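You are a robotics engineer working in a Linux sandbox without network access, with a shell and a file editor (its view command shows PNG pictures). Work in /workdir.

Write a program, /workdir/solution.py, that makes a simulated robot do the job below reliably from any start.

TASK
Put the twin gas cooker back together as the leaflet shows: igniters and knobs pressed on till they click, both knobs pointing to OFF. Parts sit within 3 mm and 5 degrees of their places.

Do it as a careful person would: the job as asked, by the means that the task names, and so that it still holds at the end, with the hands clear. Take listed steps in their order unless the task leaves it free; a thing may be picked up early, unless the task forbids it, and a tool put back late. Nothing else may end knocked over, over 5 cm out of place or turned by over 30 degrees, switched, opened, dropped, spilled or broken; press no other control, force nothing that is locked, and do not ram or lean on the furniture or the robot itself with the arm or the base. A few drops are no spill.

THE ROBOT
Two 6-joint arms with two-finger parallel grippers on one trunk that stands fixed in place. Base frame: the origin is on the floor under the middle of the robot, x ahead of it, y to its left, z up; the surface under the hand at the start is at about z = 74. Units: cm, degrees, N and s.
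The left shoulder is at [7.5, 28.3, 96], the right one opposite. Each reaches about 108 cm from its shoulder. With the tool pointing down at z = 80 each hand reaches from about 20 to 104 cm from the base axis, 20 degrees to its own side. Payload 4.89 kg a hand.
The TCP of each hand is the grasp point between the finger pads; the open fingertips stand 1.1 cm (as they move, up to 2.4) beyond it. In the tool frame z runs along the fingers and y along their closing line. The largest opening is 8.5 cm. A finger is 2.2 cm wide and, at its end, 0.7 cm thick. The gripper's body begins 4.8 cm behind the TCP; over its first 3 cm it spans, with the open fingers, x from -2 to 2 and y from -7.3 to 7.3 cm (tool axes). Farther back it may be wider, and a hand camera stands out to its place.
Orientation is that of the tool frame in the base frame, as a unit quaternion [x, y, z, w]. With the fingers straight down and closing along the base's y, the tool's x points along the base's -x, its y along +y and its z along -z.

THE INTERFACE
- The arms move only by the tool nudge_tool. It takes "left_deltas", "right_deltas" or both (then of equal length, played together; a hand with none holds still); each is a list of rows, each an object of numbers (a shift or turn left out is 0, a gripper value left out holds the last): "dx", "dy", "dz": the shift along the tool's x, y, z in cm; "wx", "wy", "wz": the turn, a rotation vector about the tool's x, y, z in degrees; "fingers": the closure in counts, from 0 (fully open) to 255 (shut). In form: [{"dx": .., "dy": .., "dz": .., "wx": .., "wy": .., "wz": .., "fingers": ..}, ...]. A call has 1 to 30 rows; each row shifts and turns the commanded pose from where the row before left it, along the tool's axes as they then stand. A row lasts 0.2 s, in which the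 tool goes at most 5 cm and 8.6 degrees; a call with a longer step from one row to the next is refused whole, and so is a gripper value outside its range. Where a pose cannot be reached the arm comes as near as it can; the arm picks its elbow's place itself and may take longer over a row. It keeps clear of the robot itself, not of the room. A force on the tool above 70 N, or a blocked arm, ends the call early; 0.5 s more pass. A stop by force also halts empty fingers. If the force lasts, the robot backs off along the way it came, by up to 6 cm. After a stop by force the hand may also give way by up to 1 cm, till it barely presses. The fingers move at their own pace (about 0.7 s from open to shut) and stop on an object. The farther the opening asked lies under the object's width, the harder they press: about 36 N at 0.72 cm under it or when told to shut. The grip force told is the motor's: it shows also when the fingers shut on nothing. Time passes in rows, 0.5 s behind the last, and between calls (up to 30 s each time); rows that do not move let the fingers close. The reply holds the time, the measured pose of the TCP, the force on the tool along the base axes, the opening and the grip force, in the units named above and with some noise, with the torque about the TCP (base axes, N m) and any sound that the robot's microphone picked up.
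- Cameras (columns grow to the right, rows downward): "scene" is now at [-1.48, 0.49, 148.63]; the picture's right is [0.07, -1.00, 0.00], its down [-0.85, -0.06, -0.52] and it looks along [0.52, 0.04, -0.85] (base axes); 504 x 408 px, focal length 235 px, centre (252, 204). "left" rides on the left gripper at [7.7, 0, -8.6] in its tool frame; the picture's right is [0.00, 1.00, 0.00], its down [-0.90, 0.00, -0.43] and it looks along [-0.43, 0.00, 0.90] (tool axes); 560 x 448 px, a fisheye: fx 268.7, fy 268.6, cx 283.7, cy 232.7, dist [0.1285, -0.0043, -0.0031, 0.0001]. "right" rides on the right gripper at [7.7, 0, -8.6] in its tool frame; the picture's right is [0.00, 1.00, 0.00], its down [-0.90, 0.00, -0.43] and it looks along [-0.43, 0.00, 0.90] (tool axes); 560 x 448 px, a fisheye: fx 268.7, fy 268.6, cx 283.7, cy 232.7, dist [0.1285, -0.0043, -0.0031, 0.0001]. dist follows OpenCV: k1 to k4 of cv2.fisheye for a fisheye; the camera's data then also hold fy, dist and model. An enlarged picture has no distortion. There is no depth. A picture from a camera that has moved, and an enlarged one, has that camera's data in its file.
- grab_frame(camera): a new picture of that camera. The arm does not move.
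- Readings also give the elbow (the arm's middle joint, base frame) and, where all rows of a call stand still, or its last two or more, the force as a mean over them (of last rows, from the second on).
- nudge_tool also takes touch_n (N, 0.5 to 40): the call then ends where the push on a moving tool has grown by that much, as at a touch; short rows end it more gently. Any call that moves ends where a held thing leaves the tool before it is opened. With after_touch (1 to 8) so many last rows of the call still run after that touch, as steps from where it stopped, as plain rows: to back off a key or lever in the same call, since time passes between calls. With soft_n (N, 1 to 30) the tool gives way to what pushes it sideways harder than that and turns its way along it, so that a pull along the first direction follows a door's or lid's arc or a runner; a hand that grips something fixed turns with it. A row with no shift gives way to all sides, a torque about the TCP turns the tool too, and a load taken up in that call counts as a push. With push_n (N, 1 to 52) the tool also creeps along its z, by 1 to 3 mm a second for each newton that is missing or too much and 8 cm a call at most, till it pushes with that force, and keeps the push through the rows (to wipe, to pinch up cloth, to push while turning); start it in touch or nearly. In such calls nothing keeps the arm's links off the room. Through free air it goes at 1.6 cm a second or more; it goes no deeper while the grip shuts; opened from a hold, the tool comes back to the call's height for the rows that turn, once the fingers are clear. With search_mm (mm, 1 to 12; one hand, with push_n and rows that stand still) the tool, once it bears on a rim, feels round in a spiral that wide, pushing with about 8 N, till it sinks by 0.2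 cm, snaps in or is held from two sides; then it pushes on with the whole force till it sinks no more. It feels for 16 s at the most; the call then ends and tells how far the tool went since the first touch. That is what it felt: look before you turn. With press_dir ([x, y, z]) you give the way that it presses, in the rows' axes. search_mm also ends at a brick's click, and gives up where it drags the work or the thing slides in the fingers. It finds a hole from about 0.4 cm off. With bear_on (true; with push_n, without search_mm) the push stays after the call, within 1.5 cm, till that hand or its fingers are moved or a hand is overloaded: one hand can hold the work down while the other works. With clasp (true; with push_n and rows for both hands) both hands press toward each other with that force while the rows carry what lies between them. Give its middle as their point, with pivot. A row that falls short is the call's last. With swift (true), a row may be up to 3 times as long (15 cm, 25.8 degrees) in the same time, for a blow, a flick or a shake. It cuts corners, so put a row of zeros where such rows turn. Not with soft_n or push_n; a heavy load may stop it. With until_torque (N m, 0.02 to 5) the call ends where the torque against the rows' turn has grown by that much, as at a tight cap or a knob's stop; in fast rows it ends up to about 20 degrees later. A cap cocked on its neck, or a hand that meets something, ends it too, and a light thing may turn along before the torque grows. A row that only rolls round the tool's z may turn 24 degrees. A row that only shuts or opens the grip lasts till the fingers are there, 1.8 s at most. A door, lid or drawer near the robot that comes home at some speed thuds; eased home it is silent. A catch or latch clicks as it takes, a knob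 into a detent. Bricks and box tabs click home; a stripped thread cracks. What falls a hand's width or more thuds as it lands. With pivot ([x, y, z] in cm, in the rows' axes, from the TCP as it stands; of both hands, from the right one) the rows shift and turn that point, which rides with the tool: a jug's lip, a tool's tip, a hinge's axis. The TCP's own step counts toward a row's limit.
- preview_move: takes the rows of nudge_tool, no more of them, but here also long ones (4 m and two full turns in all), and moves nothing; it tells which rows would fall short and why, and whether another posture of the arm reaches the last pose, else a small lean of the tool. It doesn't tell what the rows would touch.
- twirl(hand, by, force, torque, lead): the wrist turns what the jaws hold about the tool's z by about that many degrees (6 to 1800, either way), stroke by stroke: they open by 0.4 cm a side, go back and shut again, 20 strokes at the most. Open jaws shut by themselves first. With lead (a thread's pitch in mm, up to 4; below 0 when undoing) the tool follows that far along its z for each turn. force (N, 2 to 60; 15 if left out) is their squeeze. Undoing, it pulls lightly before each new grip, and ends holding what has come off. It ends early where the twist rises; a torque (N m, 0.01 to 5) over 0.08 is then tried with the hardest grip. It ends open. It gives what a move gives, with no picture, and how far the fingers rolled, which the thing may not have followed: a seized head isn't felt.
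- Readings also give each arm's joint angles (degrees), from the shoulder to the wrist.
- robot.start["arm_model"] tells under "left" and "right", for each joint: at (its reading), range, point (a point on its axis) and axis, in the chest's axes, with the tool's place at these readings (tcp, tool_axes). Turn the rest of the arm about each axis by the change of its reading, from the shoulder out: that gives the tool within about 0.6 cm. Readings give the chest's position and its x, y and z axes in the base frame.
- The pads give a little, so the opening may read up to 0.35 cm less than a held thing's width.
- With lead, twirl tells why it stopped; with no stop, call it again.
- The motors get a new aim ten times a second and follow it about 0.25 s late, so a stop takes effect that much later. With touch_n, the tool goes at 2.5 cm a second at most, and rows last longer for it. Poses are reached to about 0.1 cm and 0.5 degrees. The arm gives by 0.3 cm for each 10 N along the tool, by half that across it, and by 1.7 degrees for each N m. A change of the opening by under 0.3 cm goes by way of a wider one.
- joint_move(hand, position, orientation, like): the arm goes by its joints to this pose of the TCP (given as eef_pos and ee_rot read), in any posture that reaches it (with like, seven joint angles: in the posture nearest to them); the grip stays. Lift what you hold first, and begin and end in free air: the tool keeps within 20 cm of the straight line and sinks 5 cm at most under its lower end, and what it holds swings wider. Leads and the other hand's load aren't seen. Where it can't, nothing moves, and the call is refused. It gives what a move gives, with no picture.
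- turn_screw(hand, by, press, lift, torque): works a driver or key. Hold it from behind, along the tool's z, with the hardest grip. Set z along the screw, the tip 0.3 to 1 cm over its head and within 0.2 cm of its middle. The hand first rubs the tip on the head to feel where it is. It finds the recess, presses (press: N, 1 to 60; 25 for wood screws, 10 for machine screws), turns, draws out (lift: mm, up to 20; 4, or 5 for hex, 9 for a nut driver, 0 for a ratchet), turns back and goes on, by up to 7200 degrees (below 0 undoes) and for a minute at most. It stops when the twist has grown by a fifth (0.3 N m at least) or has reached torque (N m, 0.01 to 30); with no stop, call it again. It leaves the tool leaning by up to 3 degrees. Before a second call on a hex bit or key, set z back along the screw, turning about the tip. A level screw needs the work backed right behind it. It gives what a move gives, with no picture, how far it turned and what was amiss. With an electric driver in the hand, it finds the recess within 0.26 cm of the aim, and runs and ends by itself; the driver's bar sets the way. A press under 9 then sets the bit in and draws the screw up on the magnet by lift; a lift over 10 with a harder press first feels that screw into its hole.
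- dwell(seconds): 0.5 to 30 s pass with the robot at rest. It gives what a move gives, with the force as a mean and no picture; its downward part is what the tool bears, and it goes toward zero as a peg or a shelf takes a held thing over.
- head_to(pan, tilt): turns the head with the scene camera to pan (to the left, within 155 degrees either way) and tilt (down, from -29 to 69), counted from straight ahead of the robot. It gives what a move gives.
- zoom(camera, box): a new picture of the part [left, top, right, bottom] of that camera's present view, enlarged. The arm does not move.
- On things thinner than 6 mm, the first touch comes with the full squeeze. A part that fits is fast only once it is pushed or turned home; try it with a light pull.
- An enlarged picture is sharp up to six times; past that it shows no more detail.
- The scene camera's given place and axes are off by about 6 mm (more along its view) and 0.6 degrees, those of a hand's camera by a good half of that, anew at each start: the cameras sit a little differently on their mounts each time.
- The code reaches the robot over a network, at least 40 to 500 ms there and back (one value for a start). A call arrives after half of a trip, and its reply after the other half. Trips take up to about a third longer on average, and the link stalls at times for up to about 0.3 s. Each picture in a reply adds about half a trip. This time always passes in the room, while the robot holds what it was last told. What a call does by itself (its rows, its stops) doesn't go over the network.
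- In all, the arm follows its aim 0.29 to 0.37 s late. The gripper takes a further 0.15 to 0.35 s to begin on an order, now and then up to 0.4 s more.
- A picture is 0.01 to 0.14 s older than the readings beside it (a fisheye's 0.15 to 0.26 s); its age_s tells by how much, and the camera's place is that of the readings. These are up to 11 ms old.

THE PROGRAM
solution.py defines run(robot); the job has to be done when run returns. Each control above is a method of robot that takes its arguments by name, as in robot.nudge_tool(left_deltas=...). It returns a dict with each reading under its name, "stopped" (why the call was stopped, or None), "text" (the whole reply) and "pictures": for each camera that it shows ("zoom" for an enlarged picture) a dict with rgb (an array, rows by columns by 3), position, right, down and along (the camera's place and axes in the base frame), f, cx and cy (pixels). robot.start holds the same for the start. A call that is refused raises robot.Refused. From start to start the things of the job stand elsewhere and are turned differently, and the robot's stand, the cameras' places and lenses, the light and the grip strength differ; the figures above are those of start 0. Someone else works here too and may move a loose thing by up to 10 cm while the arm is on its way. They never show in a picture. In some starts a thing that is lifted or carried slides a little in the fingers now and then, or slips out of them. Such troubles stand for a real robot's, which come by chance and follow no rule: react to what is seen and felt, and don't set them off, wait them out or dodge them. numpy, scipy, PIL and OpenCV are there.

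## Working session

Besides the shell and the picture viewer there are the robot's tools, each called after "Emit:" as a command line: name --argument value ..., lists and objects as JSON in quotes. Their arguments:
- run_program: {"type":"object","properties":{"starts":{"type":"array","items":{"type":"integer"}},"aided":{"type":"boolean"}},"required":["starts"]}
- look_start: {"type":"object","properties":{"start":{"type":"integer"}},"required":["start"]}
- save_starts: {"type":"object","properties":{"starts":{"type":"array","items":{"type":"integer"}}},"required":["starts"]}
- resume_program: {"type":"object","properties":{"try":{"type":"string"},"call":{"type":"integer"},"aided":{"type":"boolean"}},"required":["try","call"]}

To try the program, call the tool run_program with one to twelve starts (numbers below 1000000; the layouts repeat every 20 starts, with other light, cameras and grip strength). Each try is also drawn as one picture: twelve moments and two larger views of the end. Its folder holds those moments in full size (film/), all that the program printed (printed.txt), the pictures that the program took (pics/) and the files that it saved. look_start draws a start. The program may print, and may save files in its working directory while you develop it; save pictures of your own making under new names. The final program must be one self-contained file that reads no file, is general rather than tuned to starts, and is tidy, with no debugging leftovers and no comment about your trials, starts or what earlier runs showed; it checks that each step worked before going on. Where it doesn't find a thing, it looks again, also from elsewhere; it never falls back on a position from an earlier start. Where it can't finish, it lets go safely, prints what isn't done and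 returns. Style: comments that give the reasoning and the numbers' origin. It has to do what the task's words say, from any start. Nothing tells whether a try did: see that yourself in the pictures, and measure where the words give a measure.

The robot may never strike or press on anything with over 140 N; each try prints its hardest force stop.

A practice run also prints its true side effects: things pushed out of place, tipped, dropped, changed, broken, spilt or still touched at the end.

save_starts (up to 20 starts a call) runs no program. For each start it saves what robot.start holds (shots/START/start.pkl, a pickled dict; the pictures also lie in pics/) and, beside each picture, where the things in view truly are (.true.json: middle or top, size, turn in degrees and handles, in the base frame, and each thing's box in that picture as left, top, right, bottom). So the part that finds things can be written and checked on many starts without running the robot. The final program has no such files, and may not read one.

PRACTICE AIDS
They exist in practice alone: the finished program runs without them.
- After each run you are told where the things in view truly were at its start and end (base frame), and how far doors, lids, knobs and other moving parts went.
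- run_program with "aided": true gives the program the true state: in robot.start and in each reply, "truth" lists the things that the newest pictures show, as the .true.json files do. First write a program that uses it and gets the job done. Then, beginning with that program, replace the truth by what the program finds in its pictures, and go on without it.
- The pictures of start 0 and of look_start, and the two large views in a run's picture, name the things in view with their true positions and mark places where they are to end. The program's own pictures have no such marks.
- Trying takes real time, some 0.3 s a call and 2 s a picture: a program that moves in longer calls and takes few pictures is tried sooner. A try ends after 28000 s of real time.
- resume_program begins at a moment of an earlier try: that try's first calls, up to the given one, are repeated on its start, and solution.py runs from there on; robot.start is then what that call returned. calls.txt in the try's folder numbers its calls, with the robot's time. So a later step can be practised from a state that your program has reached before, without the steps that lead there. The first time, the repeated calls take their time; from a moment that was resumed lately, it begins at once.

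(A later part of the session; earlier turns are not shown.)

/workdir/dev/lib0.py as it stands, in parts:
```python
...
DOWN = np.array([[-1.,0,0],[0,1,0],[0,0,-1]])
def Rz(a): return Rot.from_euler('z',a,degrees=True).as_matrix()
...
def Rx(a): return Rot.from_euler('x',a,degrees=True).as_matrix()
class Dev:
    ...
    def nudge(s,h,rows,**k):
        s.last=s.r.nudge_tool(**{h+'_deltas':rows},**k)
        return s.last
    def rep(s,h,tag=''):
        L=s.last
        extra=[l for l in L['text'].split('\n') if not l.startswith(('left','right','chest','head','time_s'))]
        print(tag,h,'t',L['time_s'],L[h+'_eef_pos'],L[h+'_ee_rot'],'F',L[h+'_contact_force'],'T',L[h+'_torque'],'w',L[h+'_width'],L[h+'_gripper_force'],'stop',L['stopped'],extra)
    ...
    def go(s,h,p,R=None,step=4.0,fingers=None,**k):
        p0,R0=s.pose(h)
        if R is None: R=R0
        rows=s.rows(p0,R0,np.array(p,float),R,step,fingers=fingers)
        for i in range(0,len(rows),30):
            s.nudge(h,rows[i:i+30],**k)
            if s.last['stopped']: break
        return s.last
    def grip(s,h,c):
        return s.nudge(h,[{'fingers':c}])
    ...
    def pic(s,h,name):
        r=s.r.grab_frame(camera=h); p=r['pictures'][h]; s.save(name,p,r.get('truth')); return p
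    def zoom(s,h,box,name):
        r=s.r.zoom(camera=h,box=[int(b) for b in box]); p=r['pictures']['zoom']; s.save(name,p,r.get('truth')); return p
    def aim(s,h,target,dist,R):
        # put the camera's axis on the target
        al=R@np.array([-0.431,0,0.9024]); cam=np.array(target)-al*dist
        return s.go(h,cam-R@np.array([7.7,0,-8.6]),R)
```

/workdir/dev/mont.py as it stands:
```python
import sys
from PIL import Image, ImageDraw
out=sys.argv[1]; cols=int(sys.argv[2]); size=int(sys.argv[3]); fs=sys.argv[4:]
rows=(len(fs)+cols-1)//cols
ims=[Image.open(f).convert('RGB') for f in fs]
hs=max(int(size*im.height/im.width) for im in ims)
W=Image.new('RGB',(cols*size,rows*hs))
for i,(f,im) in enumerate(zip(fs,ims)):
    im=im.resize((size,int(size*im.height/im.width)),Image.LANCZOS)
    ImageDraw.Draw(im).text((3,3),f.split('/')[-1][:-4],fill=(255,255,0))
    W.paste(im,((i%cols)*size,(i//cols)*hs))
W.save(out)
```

Emit:
run_program --starts '[0]' --aided true

```text
start 0: the program ran to its end; ended at 127 s after 106 calls; force stops 0; side effects: none; picture: runs/006_start0/film.png
truly, at the start (base frame, cm): cooker body middle [52.4, 5.9, 77.2], turned -90.0 degrees; burner base middle [34.0, 34.0, 75.2], turned 103.0 degrees; flame ring middle [53.2, 32.3, 74.8], turned 103.0 degrees; burner cap middle [66.2, 31.9, 74.6], turned -9.0 degrees; wind guard middle [35.4, 50.5, 76.6], turned -36.0 degrees; crepe pan middle [57.0, 52.4, 75.2], turned 66.0 degrees; burner base middle [56.2, -25.1, 75.2], turned 50.0 degrees; flame ring middle [45.3, -24.6, 74.8], turned -98.0 degrees; burner cap middle [32.1, -18.7, 74.6], turned 158.0 degrees; wind guard middle [60.1, -40.3, 76.6], turned 100.0 degrees; crepe pan middle [34.5, -40.4, 75.2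], turned 26.0 degrees; spark igniter middle [32.2, 23.8, 75.5], turned 89.0 degrees; gas knob middle [41.1, 29.4, 75.3], turned 97.0 degrees; spark igniter middle [45.3, -14.4, 75.5], turned -93.0 degrees; gas knob middle [31.3, -4.4, 75.3], turned -77.0 degrees; leaflet middle [77.8, 5.6, 87.3], turned -90.0 degrees
truly, at the end (base frame, cm): cooker body middle [52.4, 5.9, 77.2], turned -90.0 degrees; burner base middle [34.0, 34.0, 75.2], turned 103.0 degrees; flame ring middle [53.2, 32.3, 74.8], turned 103.0 degrees; burner cap middle [66.2, 31.9, 74.6], turned -9.0 degrees; wind guard middle [35.4, 50.5, 76.6], turned -36.0 degrees; crepe pan middle [57.0, 52.4, 75.2], turned 66.0 degrees; burner base middle [56.2, -25.1, 75.2], turned 50.0 degrees; flame ring middle [45.3, -24.6, 74.8], turned -98.0 degrees; burner cap middle [32.1, -18.7, 74.6], turned 158.0 degrees; wind guard middle [60.1, -40.3, 76.6], turned 100.0 degrees; crepe pan middle [34.5, -40.4, 75.2], turned 26.0 degrees; spark igniter middle [32.2, 23.8, 75.5], turned 89.0 degrees; gas knob middle [41.1, 29.4, 75.3], turned 97.0 degrees; spark igniter middle [45.3, -14.4, 75.5], turned -93.0 degrees; gas knob middle [31.3, -4.4, 75.3], turned -77.0 degrees
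001] F [-0.3, 0.1, 0.0] T [-0.01, -0.03, 0.03] w 8.53 0.5 stop None []
92.37380743026733
view0 right t 80.5 [46.47, 2.03, 93.7] [0.0, 1.0, 0.0, -0.001] F [-0.1, 0.5, 0.0] T [0.02, -0.01, -0.03] w 8.5 0.0 stop None []
view1 right t 83.3 [47.11, -1.95, 88.39] [0.0, 1.0, 0.0, -0.001] F [0.4, 0.2, -0.3] T [0.04, -0.02, -0.03] w 8.5 0.1 stop None []
view2 right t 87.4 [47.24, -1.0, 93.91] [-0.5, 0.866, -0.002, 0.001] F [-0.3, 0.6, -0.2] T [0.04, -0.01, 0.02] w 8.5 0.0 stop None []
view3 right t 93.0 [47.34, 5.0, 93.87] [0.499, 0.866, -0.003, -0.001] F [-0.8, -0.1, 0.2] T [0.02, -0.01, -0.02] w 8.5 0.0 stop None []
view4 right t 97.0 [49.74, 5.02, 93.87] [0.866, 0.5, 0.001, -0.002] F [1.0, -0.8, 0.9] T [0.02, -0.01, 0.0] w 8.5 0.1 stop None []
view5 right t 102.6 [45.43, -3.03, 92.97] [0.002, 0.985, 0.173, 0.002] F [-0.7, 1.1, 0.0] T [0.0, -0.01, 0.02] w 8.5 0.1 stop None []
view6 right t 106.0 [45.5, 7.06, 92.93] [-0.003, 0.985, -0.173, 0.0] F [-0.5, 0.1, -0.3] T [0.02, 0.0, 0.01] w 8.5 0.1 stop None []
view7 right t 109.2 [52.06, 1.98, 94.08] [0.0, 0.977, 0.001, -0.214] F [0.3, -0.5, -0.7] T [-0.03, -0.03, -0.02] w 8.5 0.1 stop None []
view8 right t 112.6 [41.81, 2.14, 92.42] [0.002, 0.992, -0.001, 0.126] F [0.0, 0.0, 0.6] T [0.03, 0.0, 0.01] w 8.5 0.1 stop None []
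view9 right t 117.3 [48.98, 4.62, 98.2] [-0.701, 0.701, -0.094, -0.089] F [-0.6, 0.5, 0.5] T [-0.02, 0.0, 0.05] w 8.5 0.1 stop None []
view10 right t 122.2 [50.86, 5.96, 104.12] [0.001, 0.984, -0.002, -0.176] F [-0.1, -0.1, 0.1] T [0.0, 0.03, 0.0] w 8.5 0.2 stop None []
175.0972282886505
time_s: 127.4
left_eef_pos: [44.94, 49.9, 103.93]
left_ee_rot: [0.0, 1.0, 0.0, 0.0]
left_contact_force: [0.1, 0.0, 0.0]
left_torque: [0.01, -0.01, 0.0]
left_width: 8.55
left_gripper_force: 0.0
left_joint angles: [-31.2, -14.6, 0.0, 117.9, 103.3, 90.0, -31.2]
left_elbow: [-2.61, 35.74, 137.25]
right_eef_pos: [36.82, -25.58, 87.49]
right_ee_rot: [0.001, 0.969, -0.001, 0.246]
right_contact_force: [0.4, 0.5, -0.3]
right_torque: [-0.01, -0.01, -0.01]
right_width: 8.5
right_gripper_force: 0.0
right_joint angles: [8.6, -9.5, 0.0, 159.3, 178.1, 94.2, 7.7]
right_elbow: [-1.09, -42.33, 138.11]
right hand out of reach, approached as far as the arm can: row 5 (row 5: the arm would meet the robot's body; short by 3.5 cm and 7.0 degrees)
right joints allow a turn about the tool's z of: [160.0, -180.0]
chest position: [-0.01, -0.01, 96.01]
chest axes: [[1.0, 0.0, 0.0], [0.0, 1.0, 0.0], [0.0, 0.0, 1.0]]
head pan, tilt: [3.9, 58.5]
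```

```bash
cd /workdir; cut -c1-220 runs/006_start0/printed.txt | head -70
```

```text
go right t 3.9 [45.01, -24.97, 95.05] [0.0, 1.0, 0.0, 0.002] F [-0.4, 0.2, -0.2] T [-0.02, -0.03, 0.0] w 8.51 0.0 stop None []
dw right t 5.0 [45.01, -24.98, 95.07] [0.0, 1.0, 0.0, 0.0] F [1.1, 0.0, -0.3] T [-0.02, -0.01, 0.02] w 8.51 0.1 stop None []
dw right t 6.1 [45.02, -24.98, 95.07] [0.0, 1.0, 0.0, 0.0] F [1.0, -0.9, 0.1] T [-0.02, 0.02, 0.0] w 8.51 0.1 stop None []
zero right t 7.0 [45.02, -24.98, 95.07] [0.0, 1.0, 0.0, 0.0] F [0.3, 0.1, -0.1] T [0.05, -0.02, -0.02] w 8.51 0.0 stop None []
x.05 right t 7.8 [45.02, -24.98, 95.07] [0.0, 1.0, 0.0, 0.0] F [-0.5, -0.6, 0.0] T [0.02, 0.0, 0.02] w 8.51 0.1 stop None []
dw right t 8.9 [45.02, -24.98, 95.07] [0.0, 1.0, 0.0, 0.0] F [0.3, 0.1, -0.8] T [0.02, 0.0, -0.01] w 8.51 0.0 stop None []
y.05 right t 9.8 [45.02, -24.98, 95.07] [0.0, 1.0, 0.0, 0.0] F [0.7, 0.8, 0.0] T [0.0, 0.0, 0.0] w 8.51 0.1 stop None []
y.05 right t 10.6 [44.9, -24.89, 95.07] [0.0, 1.0, 0.0, 0.0] F [-0.4, -0.3, -0.9] T [-0.01, -0.01, 0.0] w 8.51 0.0 stop None []
y-.05 right t 11.5 [44.92, -24.99, 95.0] [0.0, 1.0, 0.0, 0.0] F [-0.1, 0.0, -0.8] T [0.02, 0.01, 0.01] w 8.51 0.1 stop None []
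y-.05 right t 12.4 [44.91, -24.98, 94.99] [0.0, 1.0, 0.0, 0.0] F [-0.2, -0.4, 0.5] T [-0.03, -0.01, 0.03] w 8.51 0.1 stop None []
x12 right t 13.6 [32.97, -25.04, 94.94] [0.0, 1.0, 0.0, 0.002] F [1.0, 0.0, -0.9] T [-0.03, 0.01, 0.0] w 8.51 0.0 stop None []
dw right t 14.7 [32.96, -25.04, 94.96] [0.0, 1.0, 0.0, 0.0] F [0.2, 0.1, -0.5] T [-0.02, 0.0, 0.01] w 8.51 0.0 stop None []
x-12 right t 16.0 [45.07, -25.11, 94.99] [0.0, 1.0, 0.0, -0.002] F [0.1, 0.4, 0.2] T [0.01, -0.01, 0.01] w 8.51 0.0 stop None []
dw right t 17.1 [45.05, -25.08, 94.99] [0.0, 1.0, 0.0, 0.0] F [-0.2, -0.4, 0.1] T [0.0, 0.04, 0.03] w 8.51 0.0 stop None []
y12 right t 18.3 [45.1, -12.96, 94.93] [0.0, 1.0, -0.003, 0.0] F [0.0, 0.0, 0.5] T [-0.02, 0.0, 0.0] w 8.51 0.1 stop None []
y-12 right t 19.8 [44.92, -24.99, 95.02] [0.0, 1.0, 0.001, 0.0] F [-0.5, 0.0, -0.1] T [0.02, 0.01, 0.0] w 8.51 0.1 stop None []
dw right t 20.8 [44.92, -24.98, 95.02] [0.0, 1.0, 0.0, 0.0] F [-0.4, -0.8, 0.9] T [-0.02, 0.0, -0.03] w 8.51 0.1 stop None []
z12 right t 22.1 [44.91, -24.98, 83.08] [0.0, 1.0, 0.0, -0.001] F [0.9, 0.2, 0.9] T [0.0, -0.04, 0.0] w 8.51 0.0 stop None []
dw right t 23.2 [44.92, -24.99, 83.06] [0.0, 1.0, 0.0, 0.0] F [0.8, -0.6, 0.5] T [-0.03, -0.01, 0.0] w 8.51 0.0 stop None []
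z-12 right t 24.4 [44.97, -24.97, 95.05] [0.0, 1.0, 0.0, 0.001] F [-0.1, -0.1, 0.7] T [-0.02, 0.03, -0.05] w 8.51 0.0 stop None []
dw right t 25.5 [44.97, -24.96, 95.03] [0.0, 1.0, 0.0, 0.0] F [-0.3, -0.3, -0.1] T [0.0, -0.02, -0.04] w 8.51 0.0 stop None []
fix right t 26.4 [44.98, -25.11, 95.03] [0.0, 1.0, 0.0, 0.0] F [0.1, -1.0, -0.2] T [-0.01, -0.01, 0.0] w 8.51 0.1 stop None []
fix right t 27.3 [44.98, -24.97, 94.95] [0.0, 1.0, 0.0, 0.0] F [0.1, 0.7, 0.5] T [0.0, 0.02, -0.01] w 8.51 0.0 stop None []
fix right t 28.1 [45.06, -24.96, 95.02] [0.0, 1.0, 0.0, 0.0] F [0.4, 0.1, -0.5] T [0.0, 0.01, 0.01] w 8.51 0.0 stop None []
fix right t 29.0 [44.97, -24.98, 94.93] [0.0, 1.0, 0.0, 0.0] F [-0.2, -0.1, -0.7] T [-0.03, 0.02, 0.0] w 8.51 0.2 stop None []
grip0 right t 29.9 [44.97, -24.98, 94.93] [0.0, 1.0, 0.0, 0.0] F [0.3, -0.6, 0.1] T [0.01, 0.02, 0.04] w 8.51 0.0 stop None []
grip40 right t 31.1 [44.97, -24.98, 94.93] [0.0, 1.0, 0.0, 0.0] F [0.1, -0.1, -0.8] T [-0.02, -0.02, 0.01] w 7.24 0.1 stop None []
grip80 right t 32.6 [44.97, -24.98, 94.93] [0.0, 1.0, 0.0, 0.0] F [0.4, 0.0, -0.1] T [0.0, 0.01, 0.01] w 5.82 0.1 stop None []
grip120 right t 33.9 [44.97, -24.98, 94.93] [0.0, 1.0, 0.0, 0.0] F [-0.3, 0.4, 0.0] T [0.01, -0.04, -0.03] w 4.53 0.0 stop None []
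grip160 right t 35.1 [44.97, -24.98, 94.93] [0.0, 1.0, 0.0, 0.0] F [0.4, -1.0, -0.2] T [0.01, 0.01, 0.0] w 3.24 0.0 stop None []
grip200 right t 36.4 [44.97, -24.98, 94.93] [0.0, 1.0, 0.0, 0.0] F [-0.2, 0.1, 0.0] T [0.02, 0.0, -0.06] w 1.83 0.0 stop None []
grip230 right t 37.5 [44.97, -24.98, 94.93] [0.0, 1.0, 0.0, 0.0] F [0.1, 0.2, -0.1] T [-0.02, 0.01, -0.01] w 0.84 0.1 stop None []
grip255 right t 38.7 [44.97, -24.98, 94.93] [0.0, 1.0, 0.0, 0.0] F [0.2, 0.4, 0.6] T [0.02, 0.0, 0.05] w 0.0 28.4 stop None []
grip0 right t 40.4 [44.97, -24.98, 94.93] [0.0, 1.0, 0.0, 0.0] F [-0.5, -0.4, -0.1] T [0.0, -0.01, -0.01] w 8.5 0.1 stop None []
touch255 right t 52.9 [38.49, -26.03, 76.4] [-0.003, 1.0, 0.001, 0.0] F [-0.6, 0.5, -0.2] T [-0.02, -0.02, -0.02] w 0.0 28.0 stop stopped in row 7 (right hand): the force on the tool changed by as much as was asked; the 
dw right t 53.9 [38.5, -26.03, 76.4] [-0.003, 1.0, 0.001, 0.001] F [-0.2, 0.2, 0.3] T [-0.01, -0.03, 0.02] w 0.0 27.6 stop None []
touch160 right t 59.2 [38.58, -26.04, 76.34] [0.0, 1.0, 0.0, -0.002] F [0.2, 1.0, 0.8] T [0.01, -0.03, 0.05] w 3.21 0.1 stop stopped in row 8 (right hand): the force on the tool changed by as much as was asked; the comma
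dw right t 60.2 [38.57, -26.04, 76.34] [0.0, 1.0, 0.0, -0.002] F [-0.1, -0.1, -0.2] T [0.0, -0.03, 0.02] w 3.21 0.0 stop None []
touch90 right t 65.8 [38.61, -25.96, 76.02] [0.0, 1.0, 0.0, 0.003] F [0.2, -0.5, 0.6] T [0.0, 0.0, 0.04] w 5.49 0.1 stop stopped in row 10 (right hand): the force on the tool changed by as much as was asked; the commande
dw right t 66.9 [38.6, -25.96, 76.02] [0.0, 1.0, 0.0, 0.003] F [0.1, -0.3, 0.9] T [-0.01, -0.03, -0.01] w 5.49 0.3 stop None []
touch0 right t 73.5 [38.57, -26.04, 75.1] [0.0, 1.0, 0.0, -0.001] F [-0.7, -0.2, 0.2] T [-0.01, -0.03, 0.03] w 8.53 0.1 stop stopped in row 14 (right hand): the force on the tool changed by as much as was asked; the comm
dw right t 74.6 [38.56, -26.04, 75.11] [0.0, 1.0, 0.0, -0.001] F [-0.3, 0.1, 0.0] T [-0.01, -0.03, 0.03] w 8.53 0.5 stop None []
92.37380743026733
view0 right t 80.5 [46.47, 2.03, 93.7] [0.0, 1.0, 0.0, -0.001] F [-0.1, 0.5, 0.0] T [0.02, -0.01, -0.03] w 8.5 0.0 stop None []
view1 right t 83.3 [47.11, -1.95, 88.39] [0.0, 1.0, 0.0, -0.001] F [0.4, 0.2, -0.3] T [0.04, -0.02, -0.03] w 8.5 0.1 stop None []
view2 right t 87.4 [47.24, -1.0, 93.91] [-0.5, 0.866, -0.002, 0.001] F [-0.3, 0.6, -0.2] T [0.04, -0.01, 0.02] w 8.5 0.0 stop None []
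view3 right t 93.0 [47.34, 5.0, 93.87] [0.499, 0.866, -0.003, -0.001] F [-0.8, -0.1, 0.2] T [0.02, -0.01, -0.02] w 8.5 0.0 stop None []
view4 right t 97.0 [49.74, 5.02, 93.87] [0.866, 0.5, 0.001, -0.002] F [1.0, -0.8, 0.9] T [0.02, -0.01, 0.0] w 8.5 0.1 stop None []
view5 right t 102.6 [45.43, -3.03, 92.97] [0.002, 0.985, 0.173, 0.002] F [-0.7, 1.1, 0.0] T [0.0, -0.01, 0.02] w 8.5 0.1 stop None []
view6 right t 106.0 [45.5, 7.06, 92.93] [-0.003, 0.985, -0.173, 0.0] F [-0.5, 0.1, -0.3] T [0.02, 0.0, 0.01] w 8.5 0.1 stop None []
view7 right t 109.2 [52.06, 1.98, 94.08] [0.0, 0.977, 0.001, -0.214] F [0.3, -0.5, -0.7] T [-0.03, -0.03, -0.02] w 8.5 0.1 stop None []
view8 right t 112.6 [41.81, 2.14, 92.42] [0.002, 0.992, -0.001, 0.126] F [0.0, 0.0, 0.6] T [0.03, 0.0, 0.01] w 8.5 0.1 stop None []
view9 right t 117.3 [48.98, 4.62, 98.2] [-0.701, 0.701, -0.094, -0.089] F [-0.6, 0.5, 0.5] T [-0.02, 0.0, 0.05] w 8.5 0.1 stop None []
view10 right t 122.2 [50.86, 5.96, 104.12] [0.001, 0.984, -0.002, -0.176] F [-0.1, -0.1, 0.1] T [0.0, 0.03, 0.0] w 8.5 0.2 stop None []
175.0972282886505
time_s: 127.4
left_eef_pos: [44.94, 49.9, 103.93]
left_ee_rot: [0.0, 1.0, 0.0, 0.0]
left_contact_force: [0.1, 0.0, 0.0]
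left_torque: [0.01, -0.01, 0.0]
left_width: 8.55
left_gripper_force: 0.0
left_joint angles: [-31.2, -14.6, 0.0, 117.9, 103.3, 90.0, -31.2]
left_elbow: [-2.61, 35.74, 137.25]
right_eef_pos: [36.82, -25.58, 87.49]
right_ee_rot: [0.001, 0.969, -0.001, 0.246]
right_contact_force: [0.4, 0.5, -0.3]
right_torque: [-0.01, -0.01, -0.01]
right_width: 8.5
right_gripper_force: 0.0
```

```bash
cd /workdir/runs/006_start0; python3 ../../dev/mont.py ../../pics/m1.png 4 450 v0_f.png v0_z.png v1_z.png v2_z.png v4_z.png v5_z.png v7_f.png v7_z.png v8_z.png v9_z.png v10_f.png v10_z.png; cat v0_z.json | head -c 500; grep touch255 printed.txt
```

```text
{"position": [38.76, 2.14, 102.25], "right": [-0.0003, 1.0, -0.0002], "down": [0.9033, 0.0004, 0.429], "along": [0.429, 0.0, -0.9033], "f": 475.0, "cx": 279.1, "cy": 279.0, "age_s": 0.255, "left_pos": [44.94, 49.91, 103.93], "left_rot": [0.0, 1.0, 0.0, 0.0], "right_pos": [46.47, 2.03, 93.7], "right_rot": [0.0, 1.0, 0.0, -0.001], "truth": [{"name": "cooker body", "centre": [52.4, 5.9, 77.2], "size": [36.0, 26.0, 6.4], "yaw": -90.0, "tilt": 0, "foot_top_z": [74.0, 80.4]}, {"name": "burner base", "touch255 right t 52.9 [38.49, -26.03, 76.4] [-0.003, 1.0, 0.001, 0.0] F [-0.6, 0.5, -0.2] T [-0.02, -0.02, -0.02] w 0.0 28.0 stop stopped in row 7 (right hand): the force on the tool changed by as much as was asked; the commanded pose now lies on the row's line, as far along as the tool got ["stopped in row 7 (right hand): the force on the tool changed by as much as was asked; the commanded pose now lies on the row's line, as far along as the tool got"]
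```

View /workdir/pics/m1.png

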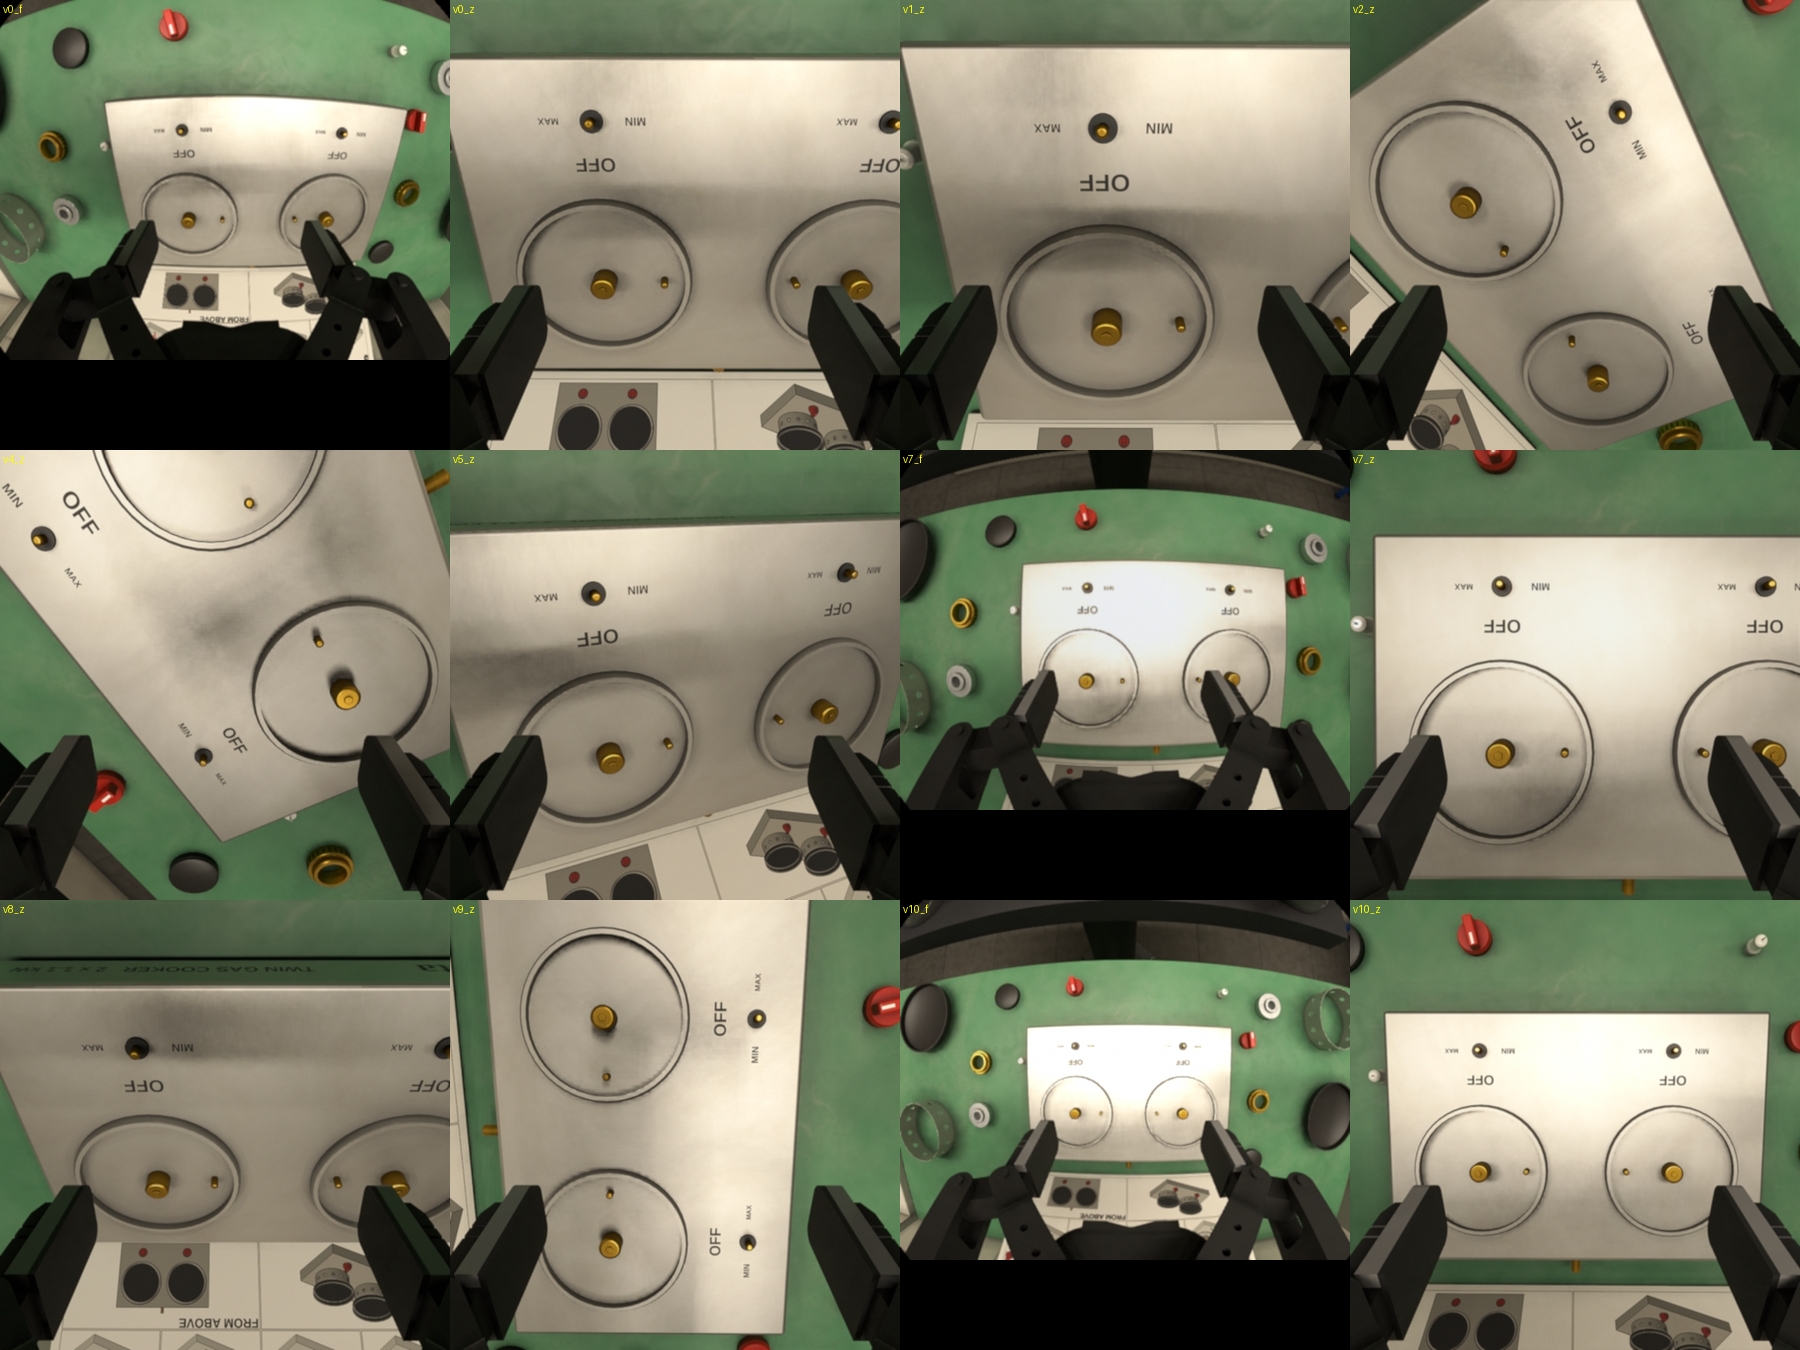

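```bash
cd /workdir/dev; cat > vis0.py <<'EOF'
import numpy as np, cv2, json
from scipy.spatial.transform import Rotation as Rot
from scipy.optimize import least_squares
from scipy import ndimage as ndi
from PIL import Image
def load(name):
    p=json.load(open(name+'.json')); p['rgb']=np.array(Image.open(name+'.png').convert('RGB')); return p
class Cam:
    def __init__(s,p,d=np.zeros(6)):
        s.p=p
        A=np.array([p['right'],p['down'],p['along']],float).T
        u,_,vt=np.linalg.svd(A); A=u@vt
        s.C=np.array(p['position'])+A@d[:3]; s.A=A@Rot.from_rotvec(d[3:6],degrees=True).as_matrix()
    def proj(s,P):
        p=s.p; q=(np.asarray(P)-s.C)@s.A
        if p.get('model')=='fisheye':
            r=np.hypot(q[...,0],q[...,1])+1e-12; t=np.arctan2(r,q[...,2]); k=p['dist']
            m=t*(1+k[0]*t**2+k[1]*t**4+k[2]*t**6+k[3]*t**8)/r
        else: m=1/q[...,2]
        return np.stack([p['f']*q[...,0]*m+p['cx'],p.get('fy',p['f'])*q[...,1]*m+p['cy']],-1)
def circ(c,r,z,n=64):
    a=np.arange(n)*2*np.pi/n
    return np.stack([c[0]+r*np.cos(a),c[1]+r*np.sin(a),np.full(n,z)],1)
EOF
cat > ba1.py <<'EOF'
from vis0 import *
import sys
kind=sys.argv[1]
pics=[load(f'../runs/006_start0/v{k}_{kind}') for k in range(11)]
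B=np.array([52.4,5.9])
def blobs(p):
    up=4
    im=cv2.resize(p['rgb'].astype(np.float32),None,fx=up,fy=up,interpolation=cv2.INTER_CUBIC)
    y=(im[...,0]-im[...,2])/(im[...,0]+im[...,2]+10)
    m=(y>0.36).astype(np.uint8)
    m=cv2.morphologyEx(m,cv2.MORPH_CLOSE,np.ones((5,5)))
    cs,_=cv2.findContours(m,cv2.RETR_EXTERNAL,cv2.CHAIN_APPROX_NONE)
    return [((c[:,0]+0.5)/up-0.5) for c in cs if len(c)>20]
ang=np.arange(16)*np.pi/8; N=np.stack([np.cos(ang),np.sin(ang)])
names=['bx','by','yaw','jy','jr','jtop','py','px','pr','ptop','ztop','sx','sy','sr','stop']
x0=np.array([56,5.9,0,9,0.9,80.4,4.4,0,0.25,80,79,-11.5,9,0.3,80.2]+[0]*6,float)
def model(x):
    bx,by,yaw,jy,jr,jtop,py,px,pr,ptop,zt,sx,sy,sr,st=x[:15]
    R=Rot.from_euler('z',yaw,degrees=True).as_matrix()[:2,:2]
    out=[]
    for s in(1,-1):
        for (c,r,t,ch,z0) in(((0,s*jy),jr,jtop,0.12,zt),((px,s*py),pr,ptop,0.08,zt),((sx,s*sy),sr,st,0.08,zt+0.2)):
            c=R@c+[bx,by]
            out.append(np.vstack([circ(c,r,z0),circ(c,r,t-ch),circ(c,r-ch,t)]))
    return out
bl=[blobs(p) for p in pics]
x=x0.copy()
for it,tol in enumerate((25,12,5,3)):
    obs=[]
    M=model(x)
    for i,p in enumerate(pics):
        c=Cam(p,x[15:21])
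        for j,P in enumerate(M):
            h=(c.proj(P)@N).max(0)
            best=min(bl[i],key=lambda b:np.abs((b@N).max(0)-h).mean())
            hb=(best@N).max(0)
            if np.abs(hb-h).max()<tol*(1 if kind=='z' else 0.6): obs.append((i,j,hb))
    def res(x):
        M=model(x); cs=[Cam(p,x[15:21]) for p in pics]
        return np.concatenate([(cs[i].proj(M[j])@N).max(0)-hb for i,j,hb in obs])
    r=least_squares(res,x,loss='soft_l1',f_scale=0.5); x=r.x
    print(len(obs),np.std(r.fun),dict(zip(names,x.round(3).tolist())),x[15:].round(3))
EOF
python3 ba1.py z; python3 ba1.py f
```

```text
13 0.6576868964442153 {'bx': 54.334, 'by': 6.027, 'yaw': 0.259, 'jy': 9.053, 'jr': 0.81, 'jtop': 80.265, 'py': 4.706, 'px': -0.053, 'pr': -0.146, 'ptop': 79.68, 'ztop': 78.881, 'sx': -11.312, 'sy': 8.938, 'sr': 0.185, 'stop': 79.992} [-0.16   0.069 -0.194  0.089  0.111 -0.308]
59 0.8917646142962055 {'bx': 54.374, 'by': 5.991, 'yaw': -0.195, 'jy': 9.014, 'jr': 0.823, 'jtop': 80.29, 'py': 4.697, 'px': -0.024, 'pr': -0.169, 'ptop': 79.683, 'ztop': 78.934, 'sx': -11.312, 'sy': 9.002, 'sr': 0.259, 'stop': 79.894} [-0.078  0.056 -0.096 -0.036 -0.043  0.129]
54 0.4329737267504399 {'bx': 54.376, 'by': 6.0, 'yaw': -0.138, 'jy': 9.018, 'jr': 0.824, 'jtop': 80.287, 'py': 4.701, 'px': -0.027, 'pr': -0.168, 'ptop': 79.681, 'ztop': 78.929, 'sx': -11.324, 'sy': 9.013, 'sr': 0.264, 'stop': 79.897} [-0.088  0.054 -0.114 -0.038 -0.021  0.063]
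53 0.4105285116372667 {'bx': 54.375, 'by': 6.0, 'yaw': -0.124, 'jy': 9.017, 'jr': 0.824, 'jtop': 80.287, 'py': 4.7, 'px': -0.027, 'pr': -0.168, 'ptop': 79.681, 'ztop': 78.928, 'sx': -11.324, 'sy': 9.01, 'sr': 0.264, 'stop': 79.901} [-0.085  0.06  -0.111 -0.027 -0.026  0.057]
10 0.25868465252824907 {'bx': 54.358, 'by': 5.974, 'yaw': -0.23, 'jy': 9.019, 'jr': 0.743, 'jtop': 80.296, 'py': 4.729, 'px': 0.079, 'pr': 0.147, 'ptop': 79.633, 'ztop': 78.994, 'sx': -11.296, 'sy': 8.972, 'sr': -0.189, 'stop': 79.539} [-0.194  0.088 -0.075 -0.057  0.239  0.138]
56 0.576056634360308 {'bx': 54.361, 'by': 5.988, 'yaw': -0.167, 'jy': 9.009, 'jr': 0.771, 'jtop': 80.273, 'py': 4.701, 'px': 0.014, 'pr': 0.141, 'ptop': 79.721, 'ztop': 79.001, 'sx': -11.294, 'sy': 9.003, 'sr': -0.216, 'stop': 79.556} [-0.079  0.07  -0.069 -0.088  0.043  0.104]
53 0.4265807251606895 {'bx': 54.361, 'by': 5.99, 'yaw': -0.155, 'jy': 9.005, 'jr': 0.774, 'jtop': 80.269, 'py': 4.701, 'px': 0.011, 'pr': 0.143, 'ptop': 79.716, 'ztop': 79.004, 'sx': -11.299, 'sy': 9.0, 'sr': -0.22, 'stop': 79.556} [-0.079  0.066 -0.069 -0.094  0.045  0.076]
51 0.3942378170920866 {'bx': 54.364, 'by': 5.991, 'yaw': -0.172, 'jy': 9.009, 'jr': 0.774, 'jtop': 80.269, 'py': 4.703, 'px': 0.011, 'pr': 0.143, 'ptop': 79.716, 'ztop': 79.003, 'sx': -11.305, 'sy': 9.006, 'sr': -0.225, 'stop': 79.574} [-0.077  0.074 -0.08  -0.074  0.041  0.084]
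```

```bash
cd /workdir/dev; cat >> lib0.py <<'EOF'
def counts(w): return int(np.clip(round(255-w*30.0),0,255))
def tip(w): return 1.1+(np.sqrt(5.7**2-(w/2-0.5)**2)-4.3)*(1.3/1.38)
EOF
cat > e3.py <<'EOF'
def run(robot):
    D=Dev(robot); h='right'
    def still(h): D.nudge(h,[{'dx':0}]*3)
    def tr(name):
        print([ (t['centre'],t['yaw'],t['tilt']) for t in D.last.get('truth',[]) if t['name']==name])
    Rs=Rx(-64.5)@Rz(-90)@DOWN; Rb=Rx(-105)@Rz(-90)@DOWN
    D.go('left',[48,30,106],Rz(-90)@DOWN)
    D.go('left',[48,25,106],Rs); D.rep('left')
    RH=Rz(90)@DOWN
    for name,xy,w,tz,yaw,off,half in [('ign',(45.3,-14.4),1.5,0.6,90,(0,0),40),('knob',(31.3,-4.4),1.0,1.1,13,(0,0),40),('base',(56.2,-25.1),5.2,0.5,90,(0,0),55),('ring',(45.3,-24.6),4.8,0.3,90,(0,0),55),('cap',(32.1,-18.7),5.4,0.3,90,(0,0),55),('guard',(60.1,-40.3),0.3,3.2,90,(-6.7,0),130),('pan',(34.5,-40.4),0.5,1.3,90,(7.75,0),130)]:
        R=Rz(yaw)@DOWN; g=np.array(xy)+off
        D.go(h,[g[0],g[1],90],R,fingers=counts(w+1.6))
        z=74+tz+tip(w)
        D.go(h,[g[0],g[1],z],R,step=2.5); D.rep(h,name+' down')
        D.grip(h,255); still(h); D.rep(h,name+' grip'); D.pic(h,name+'_g')
        D.go(h,[g[0],g[1],90],R,step=2); still(h); D.rep(h,name+' lift'); D.pic(h,name+'_l')
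        c=np.array([50,-12,106.])
        D.go(h,c+[off[0],off[1],tz+tip(w)-1.2],RH); still(h)
        d=20 if not off[0] else 26
        D.aim('left',c,d,Rs); still('left'); D.rep('left'); D.zoom('left',[284-half,233-half,284+half,233+half],name+'_side')
        D.aim('left',c,d,Rb); still('left'); D.rep('left'); D.zoom('left',[284-half,233-half,284+half,233+half],name+'_below')
        D.go('left',[48,15,106],Rs)
        D.go(h,[g[0],g[1],90],R)
        D.go(h,[g[0],g[1],z+1],R,step=2.5)
        D.nudge(h,[{'dz':0.3}]*5,touch_n=4); D.rep(h,name+' set')
        D.grip(h,counts(w+1.6)); D.go(h,[g[0],g[1],90],R)
EOF
cat lib0.py e3.py > ../solution.py
```

```text
(no output)
```

Emit:
run_program --starts '[0]' --aided true

```text
start 0: the program ran to its end; ended at 221 s after 156 calls; force stops 0; side effects: none; picture: runs/007_start0/film.png
truly, at the start (base frame, cm): cooker body middle [52.4, 5.9, 77.2], turned -90.0 degrees; burner base middle [34.0, 34.0, 75.2], turned 103.0 degrees; flame ring middle [53.2, 32.3, 74.8], turned 103.0 degrees; burner cap middle [66.2, 31.9, 74.6], turned -9.0 degrees; wind guard middle [35.4, 50.5, 76.6], turned -36.0 degrees; crepe pan middle [57.0, 52.4, 75.2], turned 66.0 degrees; burner base middle [56.2, -25.1, 75.2], turned 50.0 degrees; flame ring middle [45.3, -24.6, 74.8], turned -98.0 degrees; burner cap middle [32.1, -18.7, 74.6], turned 158.0 degrees; wind guard middle [60.1, -40.3, 76.6], turned 100.0 degrees; crepe pan middle [34.5, -40.4, 75.2], turned 26.0 degrees; spark igniter middle [32.2, 23.8, 75.5], turned 89.0 degrees; gas knob middle [41.1, 29.4, 75.3], turned 97.0 degrees; spark igniter middle [45.3, -14.4, 75.5], turned -93.0 degrees; gas knob middle [31.3, -4.4, 75.3], turned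 -77.0 degrees; leaflet middle [77.8, 5.6, 87.3], turned -90.0 degrees
truly, at the end (base frame, cm): cooker body middle [52.4, 5.9, 77.2], turned -90.0 degrees; burner base middle [34.0, 34.0, 75.2], turned 103.0 degrees; flame ring middle [53.2, 32.3, 74.8], turned 103.0 degrees; burner cap middle [66.2, 31.9, 74.6], turned -9.0 degrees; wind guard middle [35.4, 50.5, 76.6], turned -36.0 degrees; crepe pan middle [57.0, 52.4, 75.2], turned 66.0 degrees; burner base middle [56.1, -25.3, 75.2], turned 53.0 degrees; flame ring middle [42.5, -18.5, 74.8], turned -108.0 degrees; burner cap middle [38.3, -15.8, 74.6], turned -113.0 degrees; wind guard middle [60.0, -40.0, 76.6], turned 102.0 degrees; crepe pan middle [34.7, -40.4, 75.2], turned 27.0 degrees; spark igniter middle [32.2, 23.8, 75.5], turned 89.0 degrees; gas knob middle [41.1, 29.4, 75.3], turned 97.0 degrees; spark igniter middle [45.3, -14.5, 75.5], turned -94.0 degrees; gas knob middle [31.3, -4.4, 75.3], turned -77.0 degrees; leaflet middle [77.8, 5.6, 87.3], turned -90.0 degrees
 along as the tool got ["stopped in row 5 (right hand): the force on the tool changed by as much as was asked; the commanded pose now lies on the row's line, as far along as the tool got"]
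guard down right t 167.4 [53.29, -40.31, 79.56] [0.707, -0.707, 0.001, 0.001] F [-0.5, 0.2, -0.1] T [-0.01, 0.01, -0.02] w 1.88 0.0 stop None []
guard grip right t 170.2 [53.27, -40.32, 79.56] [0.707, -0.707, 0.001, 0.001] F [0.1, -0.3, 1.0] T [0.11, -0.03, -0.03] w 0.28 30.9 stop None []
guard lift right t 173.6 [53.33, -40.29, 89.92] [0.707, -0.707, -0.003, -0.002] F [-0.9, -0.5, -2.5] T [0.0, 0.09, -0.01] w 0.28 31.1 stop None []
 left t 180.2 [49.47, 2.04, 104.77] [0.51, 0.513, -0.487, 0.489] F [0.3, 0.0, 0.7] T [0.0, -0.03, -0.04] w 8.55 0.0 stop None []
 left t 182.9 [49.52, 2.02, 104.38] [0.506, 0.509, -0.491, 0.494] F [-0.2, 0.6, 0.4] T [0.0, -0.02, -0.02] w 8.55 0.1 stop None []
guard set right t 190.2 [53.47, -40.23, 79.59] [0.71, -0.705, 0.002, -0.001] F [0.7, -0.6, -0.3] T [0.01, 0.1, -0.02] w 0.28 30.9 stop stopped in row 5 (right hand): the force on the tool changed by as much as was asked; the commanded pose now lies on the row's line, as far along as the tool got ["stopped in row 5 (right hand): the force on the tool changed by as much as was asked; the commanded pose now lies on the row's line, as far along as the tool got"]
pan down right t 196.2 [42.07, -40.41, 77.65] [-0.707, 0.708, 0.001, -0.002] F [-0.1, 0.1, 0.4] T [-0.05, 0.01, -0.01] w 2.09 0.0 stop None []
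pan grip right t 198.7 [42.09, -40.29, 77.64] [-0.705, 0.709, 0.004, -0.004] F [1.5, 0.7, 0.4] T [0.0, 0.29, -0.12] w 0.59 35.2 stop None []
pan lift right t 202.4 [42.25, -40.55, 90.05] [0.708, -0.706, 0.004, -0.004] F [-0.2, 0.3, -3.8] T [-0.04, -0.3, 0.0] w 0.59 34.7 stop None []
 left t 208.7 [49.48, 2.45, 104.64] [0.512, 0.515, -0.485, 0.487] F [-0.3, 0.3, -0.1] T [0.04, 0.01, 0.01] w 8.55 0.0 stop None []
 left t 211.2 [49.52, 2.41, 104.22] [0.507, 0.512, -0.489, 0.492] F [-0.4, -0.2, 0.0] T [0.01, 0.02, 0.02] w 8.55 0.1 stop None []
pan set right t 218.4 [42.44, -40.38, 78.22] [-0.705, 0.71, 0.007, -0.005] F [1.0, -0.8, 0.4] T [-0.02, 0.07, -0.01] w 0.52 34.7 stop stopped in row 4 (right hand): the force on the tool changed by as much as was asked; the commanded pose now lies on the row's line, as far along as the tool got ["stopped in row 4 (right hand): the force on the tool changed by as much as was asked; the commanded pose now lies on the row's line, as far along as the tool got"]
```

```bash
cd /workdir/runs/007_start0; grep -v ' left ' printed.txt | cut -c1-200; python3 ../../dev/mont.py ../../pics/m1.png 4 450 ign_side.png ign_below.png knob_side.png knob_below.png base_side.png base_below.png ring_side.png ring_below.png cap_side.png cap_below.png guard_side.png guard_below.png pan_side.png pan_below.png pan_l.png ign_l.png
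```

```text
ign down right t 10.5 [45.28, -14.28, 77.06] [0.709, -0.705, -0.002, 0.0] F [-0.7, 0.1, 1.1] T [-0.04, 0.0, 0.01] w 3.16 0.1 stop None []
ign grip right t 13.0 [45.32, -14.3, 77.03] [0.709, -0.705, -0.002, 0.0] F [0.6, 0.3, 0.5] T [0.03, -0.01, -0.01] w 1.48 35.7 stop None []
ign lift right t 16.7 [45.2, -14.4, 89.98] [-0.706, 0.708, 0.002, 0.002] F [-0.2, -0.2, -0.1] T [-0.04, -0.01, 0.0] w 1.48 35.8 stop None []
ign set right t 34.0 [45.34, -14.39, 77.03] [-0.706, 0.708, -0.002, -0.001] F [0.3, 0.4, -0.1] T [0.0, -0.01, 0.0] w 1.48 35.2 stop stopped in row 5 (right hand): the force on the tool changed by as m
knob down right t 41.4 [31.25, -4.44, 77.63] [-0.115, 0.993, 0.001, -0.002] F [-1.3, 1.2, 4.4] T [0.02, 0.01, 0.0] w 2.57 0.1 stop None []
knob grip right t 44.6 [31.32, -4.39, 77.68] [-0.115, 0.993, 0.0, -0.003] F [0.4, -1.6, 7.4] T [-0.02, -0.02, 0.01] w 0.99 35.7 stop None []
knob lift right t 48.2 [31.23, -4.34, 89.72] [-0.11, 0.994, -0.002, -0.002] F [0.1, 0.1, -0.4] T [-0.04, -0.03, 0.02] w 0.99 35.8 stop None []
knob set right t 66.7 [31.32, -4.36, 77.96] [-0.113, 0.994, -0.001, 0.0] F [0.1, 0.4, -0.3] T [-0.02, -0.02, -0.02] w 0.99 35.9 stop stopped in row 5 (right hand): the force on the tool changed by as 
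base down right t 73.9 [56.15, -24.91, 76.54] [0.708, -0.707, -0.002, -0.001] F [-0.9, 0.1, 0.0] T [-0.01, -0.03, 0.01] w 6.83 0.0 stop None []
base grip right t 77.2 [56.14, -24.92, 76.56] [0.708, -0.707, -0.002, -0.001] F [-0.5, 0.2, -0.6] T [-0.01, -0.03, 0.02] w 4.97 36.2 stop None []
base lift right t 80.8 [56.15, -25.07, 90.02] [0.708, -0.707, 0.002, 0.001] F [0.4, -0.1, -1.4] T [0.0, 0.03, 0.01] w 4.97 35.1 stop None []
base set right t 98.3 [56.14, -25.03, 76.58] [0.708, -0.706, 0.0, 0.001] F [1.1, 0.1, -0.4] T [-0.04, -0.03, 0.01] w 4.97 35.4 stop stopped in row 5 (right hand): the force on the tool changed by as m
ring down right t 104.9 [45.2, -24.6, 76.35] [-0.707, 0.707, 0.0, -0.001] F [-0.8, -0.2, 0.7] T [0.02, -0.01, 0.0] w 6.4 0.0 stop None []
ring grip right t 107.9 [45.2, -24.6, 76.4] [-0.706, 0.708, 0.001, -0.001] F [0.1, 0.1, 2.2] T [0.01, 0.02, 0.02] w 0.0 28.6 stop None []
ring lift right t 111.5 [45.41, -24.66, 89.98] [-0.706, 0.708, 0.001, -0.001] F [-1.6, -0.5, -0.5] T [-0.02, 0.02, -0.02] w 0.0 29.2 stop None []
ring set right t 128.7 [45.39, -24.65, 76.39] [-0.706, 0.708, 0.0, 0.0] F [0.4, -0.6, 0.2] T [0.0, -0.01, -0.01] w 0.0 29.4 stop stopped in row 5 (right hand): the force on the tool changed by as much
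cap down right t 135.2 [32.05, -18.68, 76.34] [-0.706, 0.708, 0.001, -0.002] F [0.5, -0.4, 1.4] T [0.01, -0.03, 0.0] w 7.01 0.0 stop None []
cap grip right t 138.3 [32.04, -18.69, 76.34] [-0.706, 0.708, 0.001, -0.002] F [0.4, -0.2, 0.1] T [-0.02, -0.06, 0.0] w 5.43 35.4 stop None []
cap lift right t 142.6 [32.08, -18.7, 89.89] [0.709, -0.705, -0.001, -0.001] F [0.8, -0.5, 0.0] T [-0.01, -0.01, 0.0] w 0.0 27.8 stop None []
cap set right t 160.2 [32.16, -18.67, 76.39] [0.708, -0.706, 0.0, 0.0] F [-0.5, 0.6, 2.1] T [0.04, 0.0, 0.0] w 0.0 28.0 stop stopped in row 5 (right hand): the force on the tool changed by as much as 
guard down right t 167.4 [53.29, -40.31, 79.56] [0.707, -0.707, 0.001, 0.001] F [-0.5, 0.2, -0.1] T [-0.01, 0.01, -0.02] w 1.88 0.0 stop None []
guard grip right t 170.2 [53.27, -40.32, 79.56] [0.707, -0.707, 0.001, 0.001] F [0.1, -0.3, 1.0] T [0.11, -0.03, -0.03] w 0.28 30.9 stop None []
guard lift right t 173.6 [53.33, -40.29, 89.92] [0.707, -0.707, -0.003, -0.002] F [-0.9, -0.5, -2.5] T [0.0, 0.09, -0.01] w 0.28 31.1 stop None []
guard set right t 190.2 [53.47, -40.23, 79.59] [0.71, -0.705, 0.002, -0.001] F [0.7, -0.6, -0.3] T [0.01, 0.1, -0.02] w 0.28 30.9 stop stopped in row 5 (right hand): the force on the tool changed by a
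pan down right t 196.2 [42.07, -40.41, 77.65] [-0.707, 0.708, 0.001, -0.002] F [-0.1, 0.1, 0.4] T [-0.05, 0.01, -0.01] w 2.09 0.0 stop None []
pan grip right t 198.7 [42.09, -40.29, 77.64] [-0.705, 0.709, 0.004, -0.004] F [1.5, 0.7, 0.4] T [0.0, 0.29, -0.12] w 0.59 35.2 stop None []
pan lift right t 202.4 [42.25, -40.55, 90.05] [0.708, -0.706, 0.004, -0.004] F [-0.2, 0.3, -3.8] T [-0.04, -0.3, 0.0] w 0.59 34.7 stop None []
pan set right t 218.4 [42.44, -40.38, 78.22] [-0.705, 0.71, 0.007, -0.005] F [1.0, -0.8, 0.4] T [-0.02, 0.07, -0.01] w 0.52 34.7 stop stopped in row 4 (right hand): the force on the tool changed by as
```

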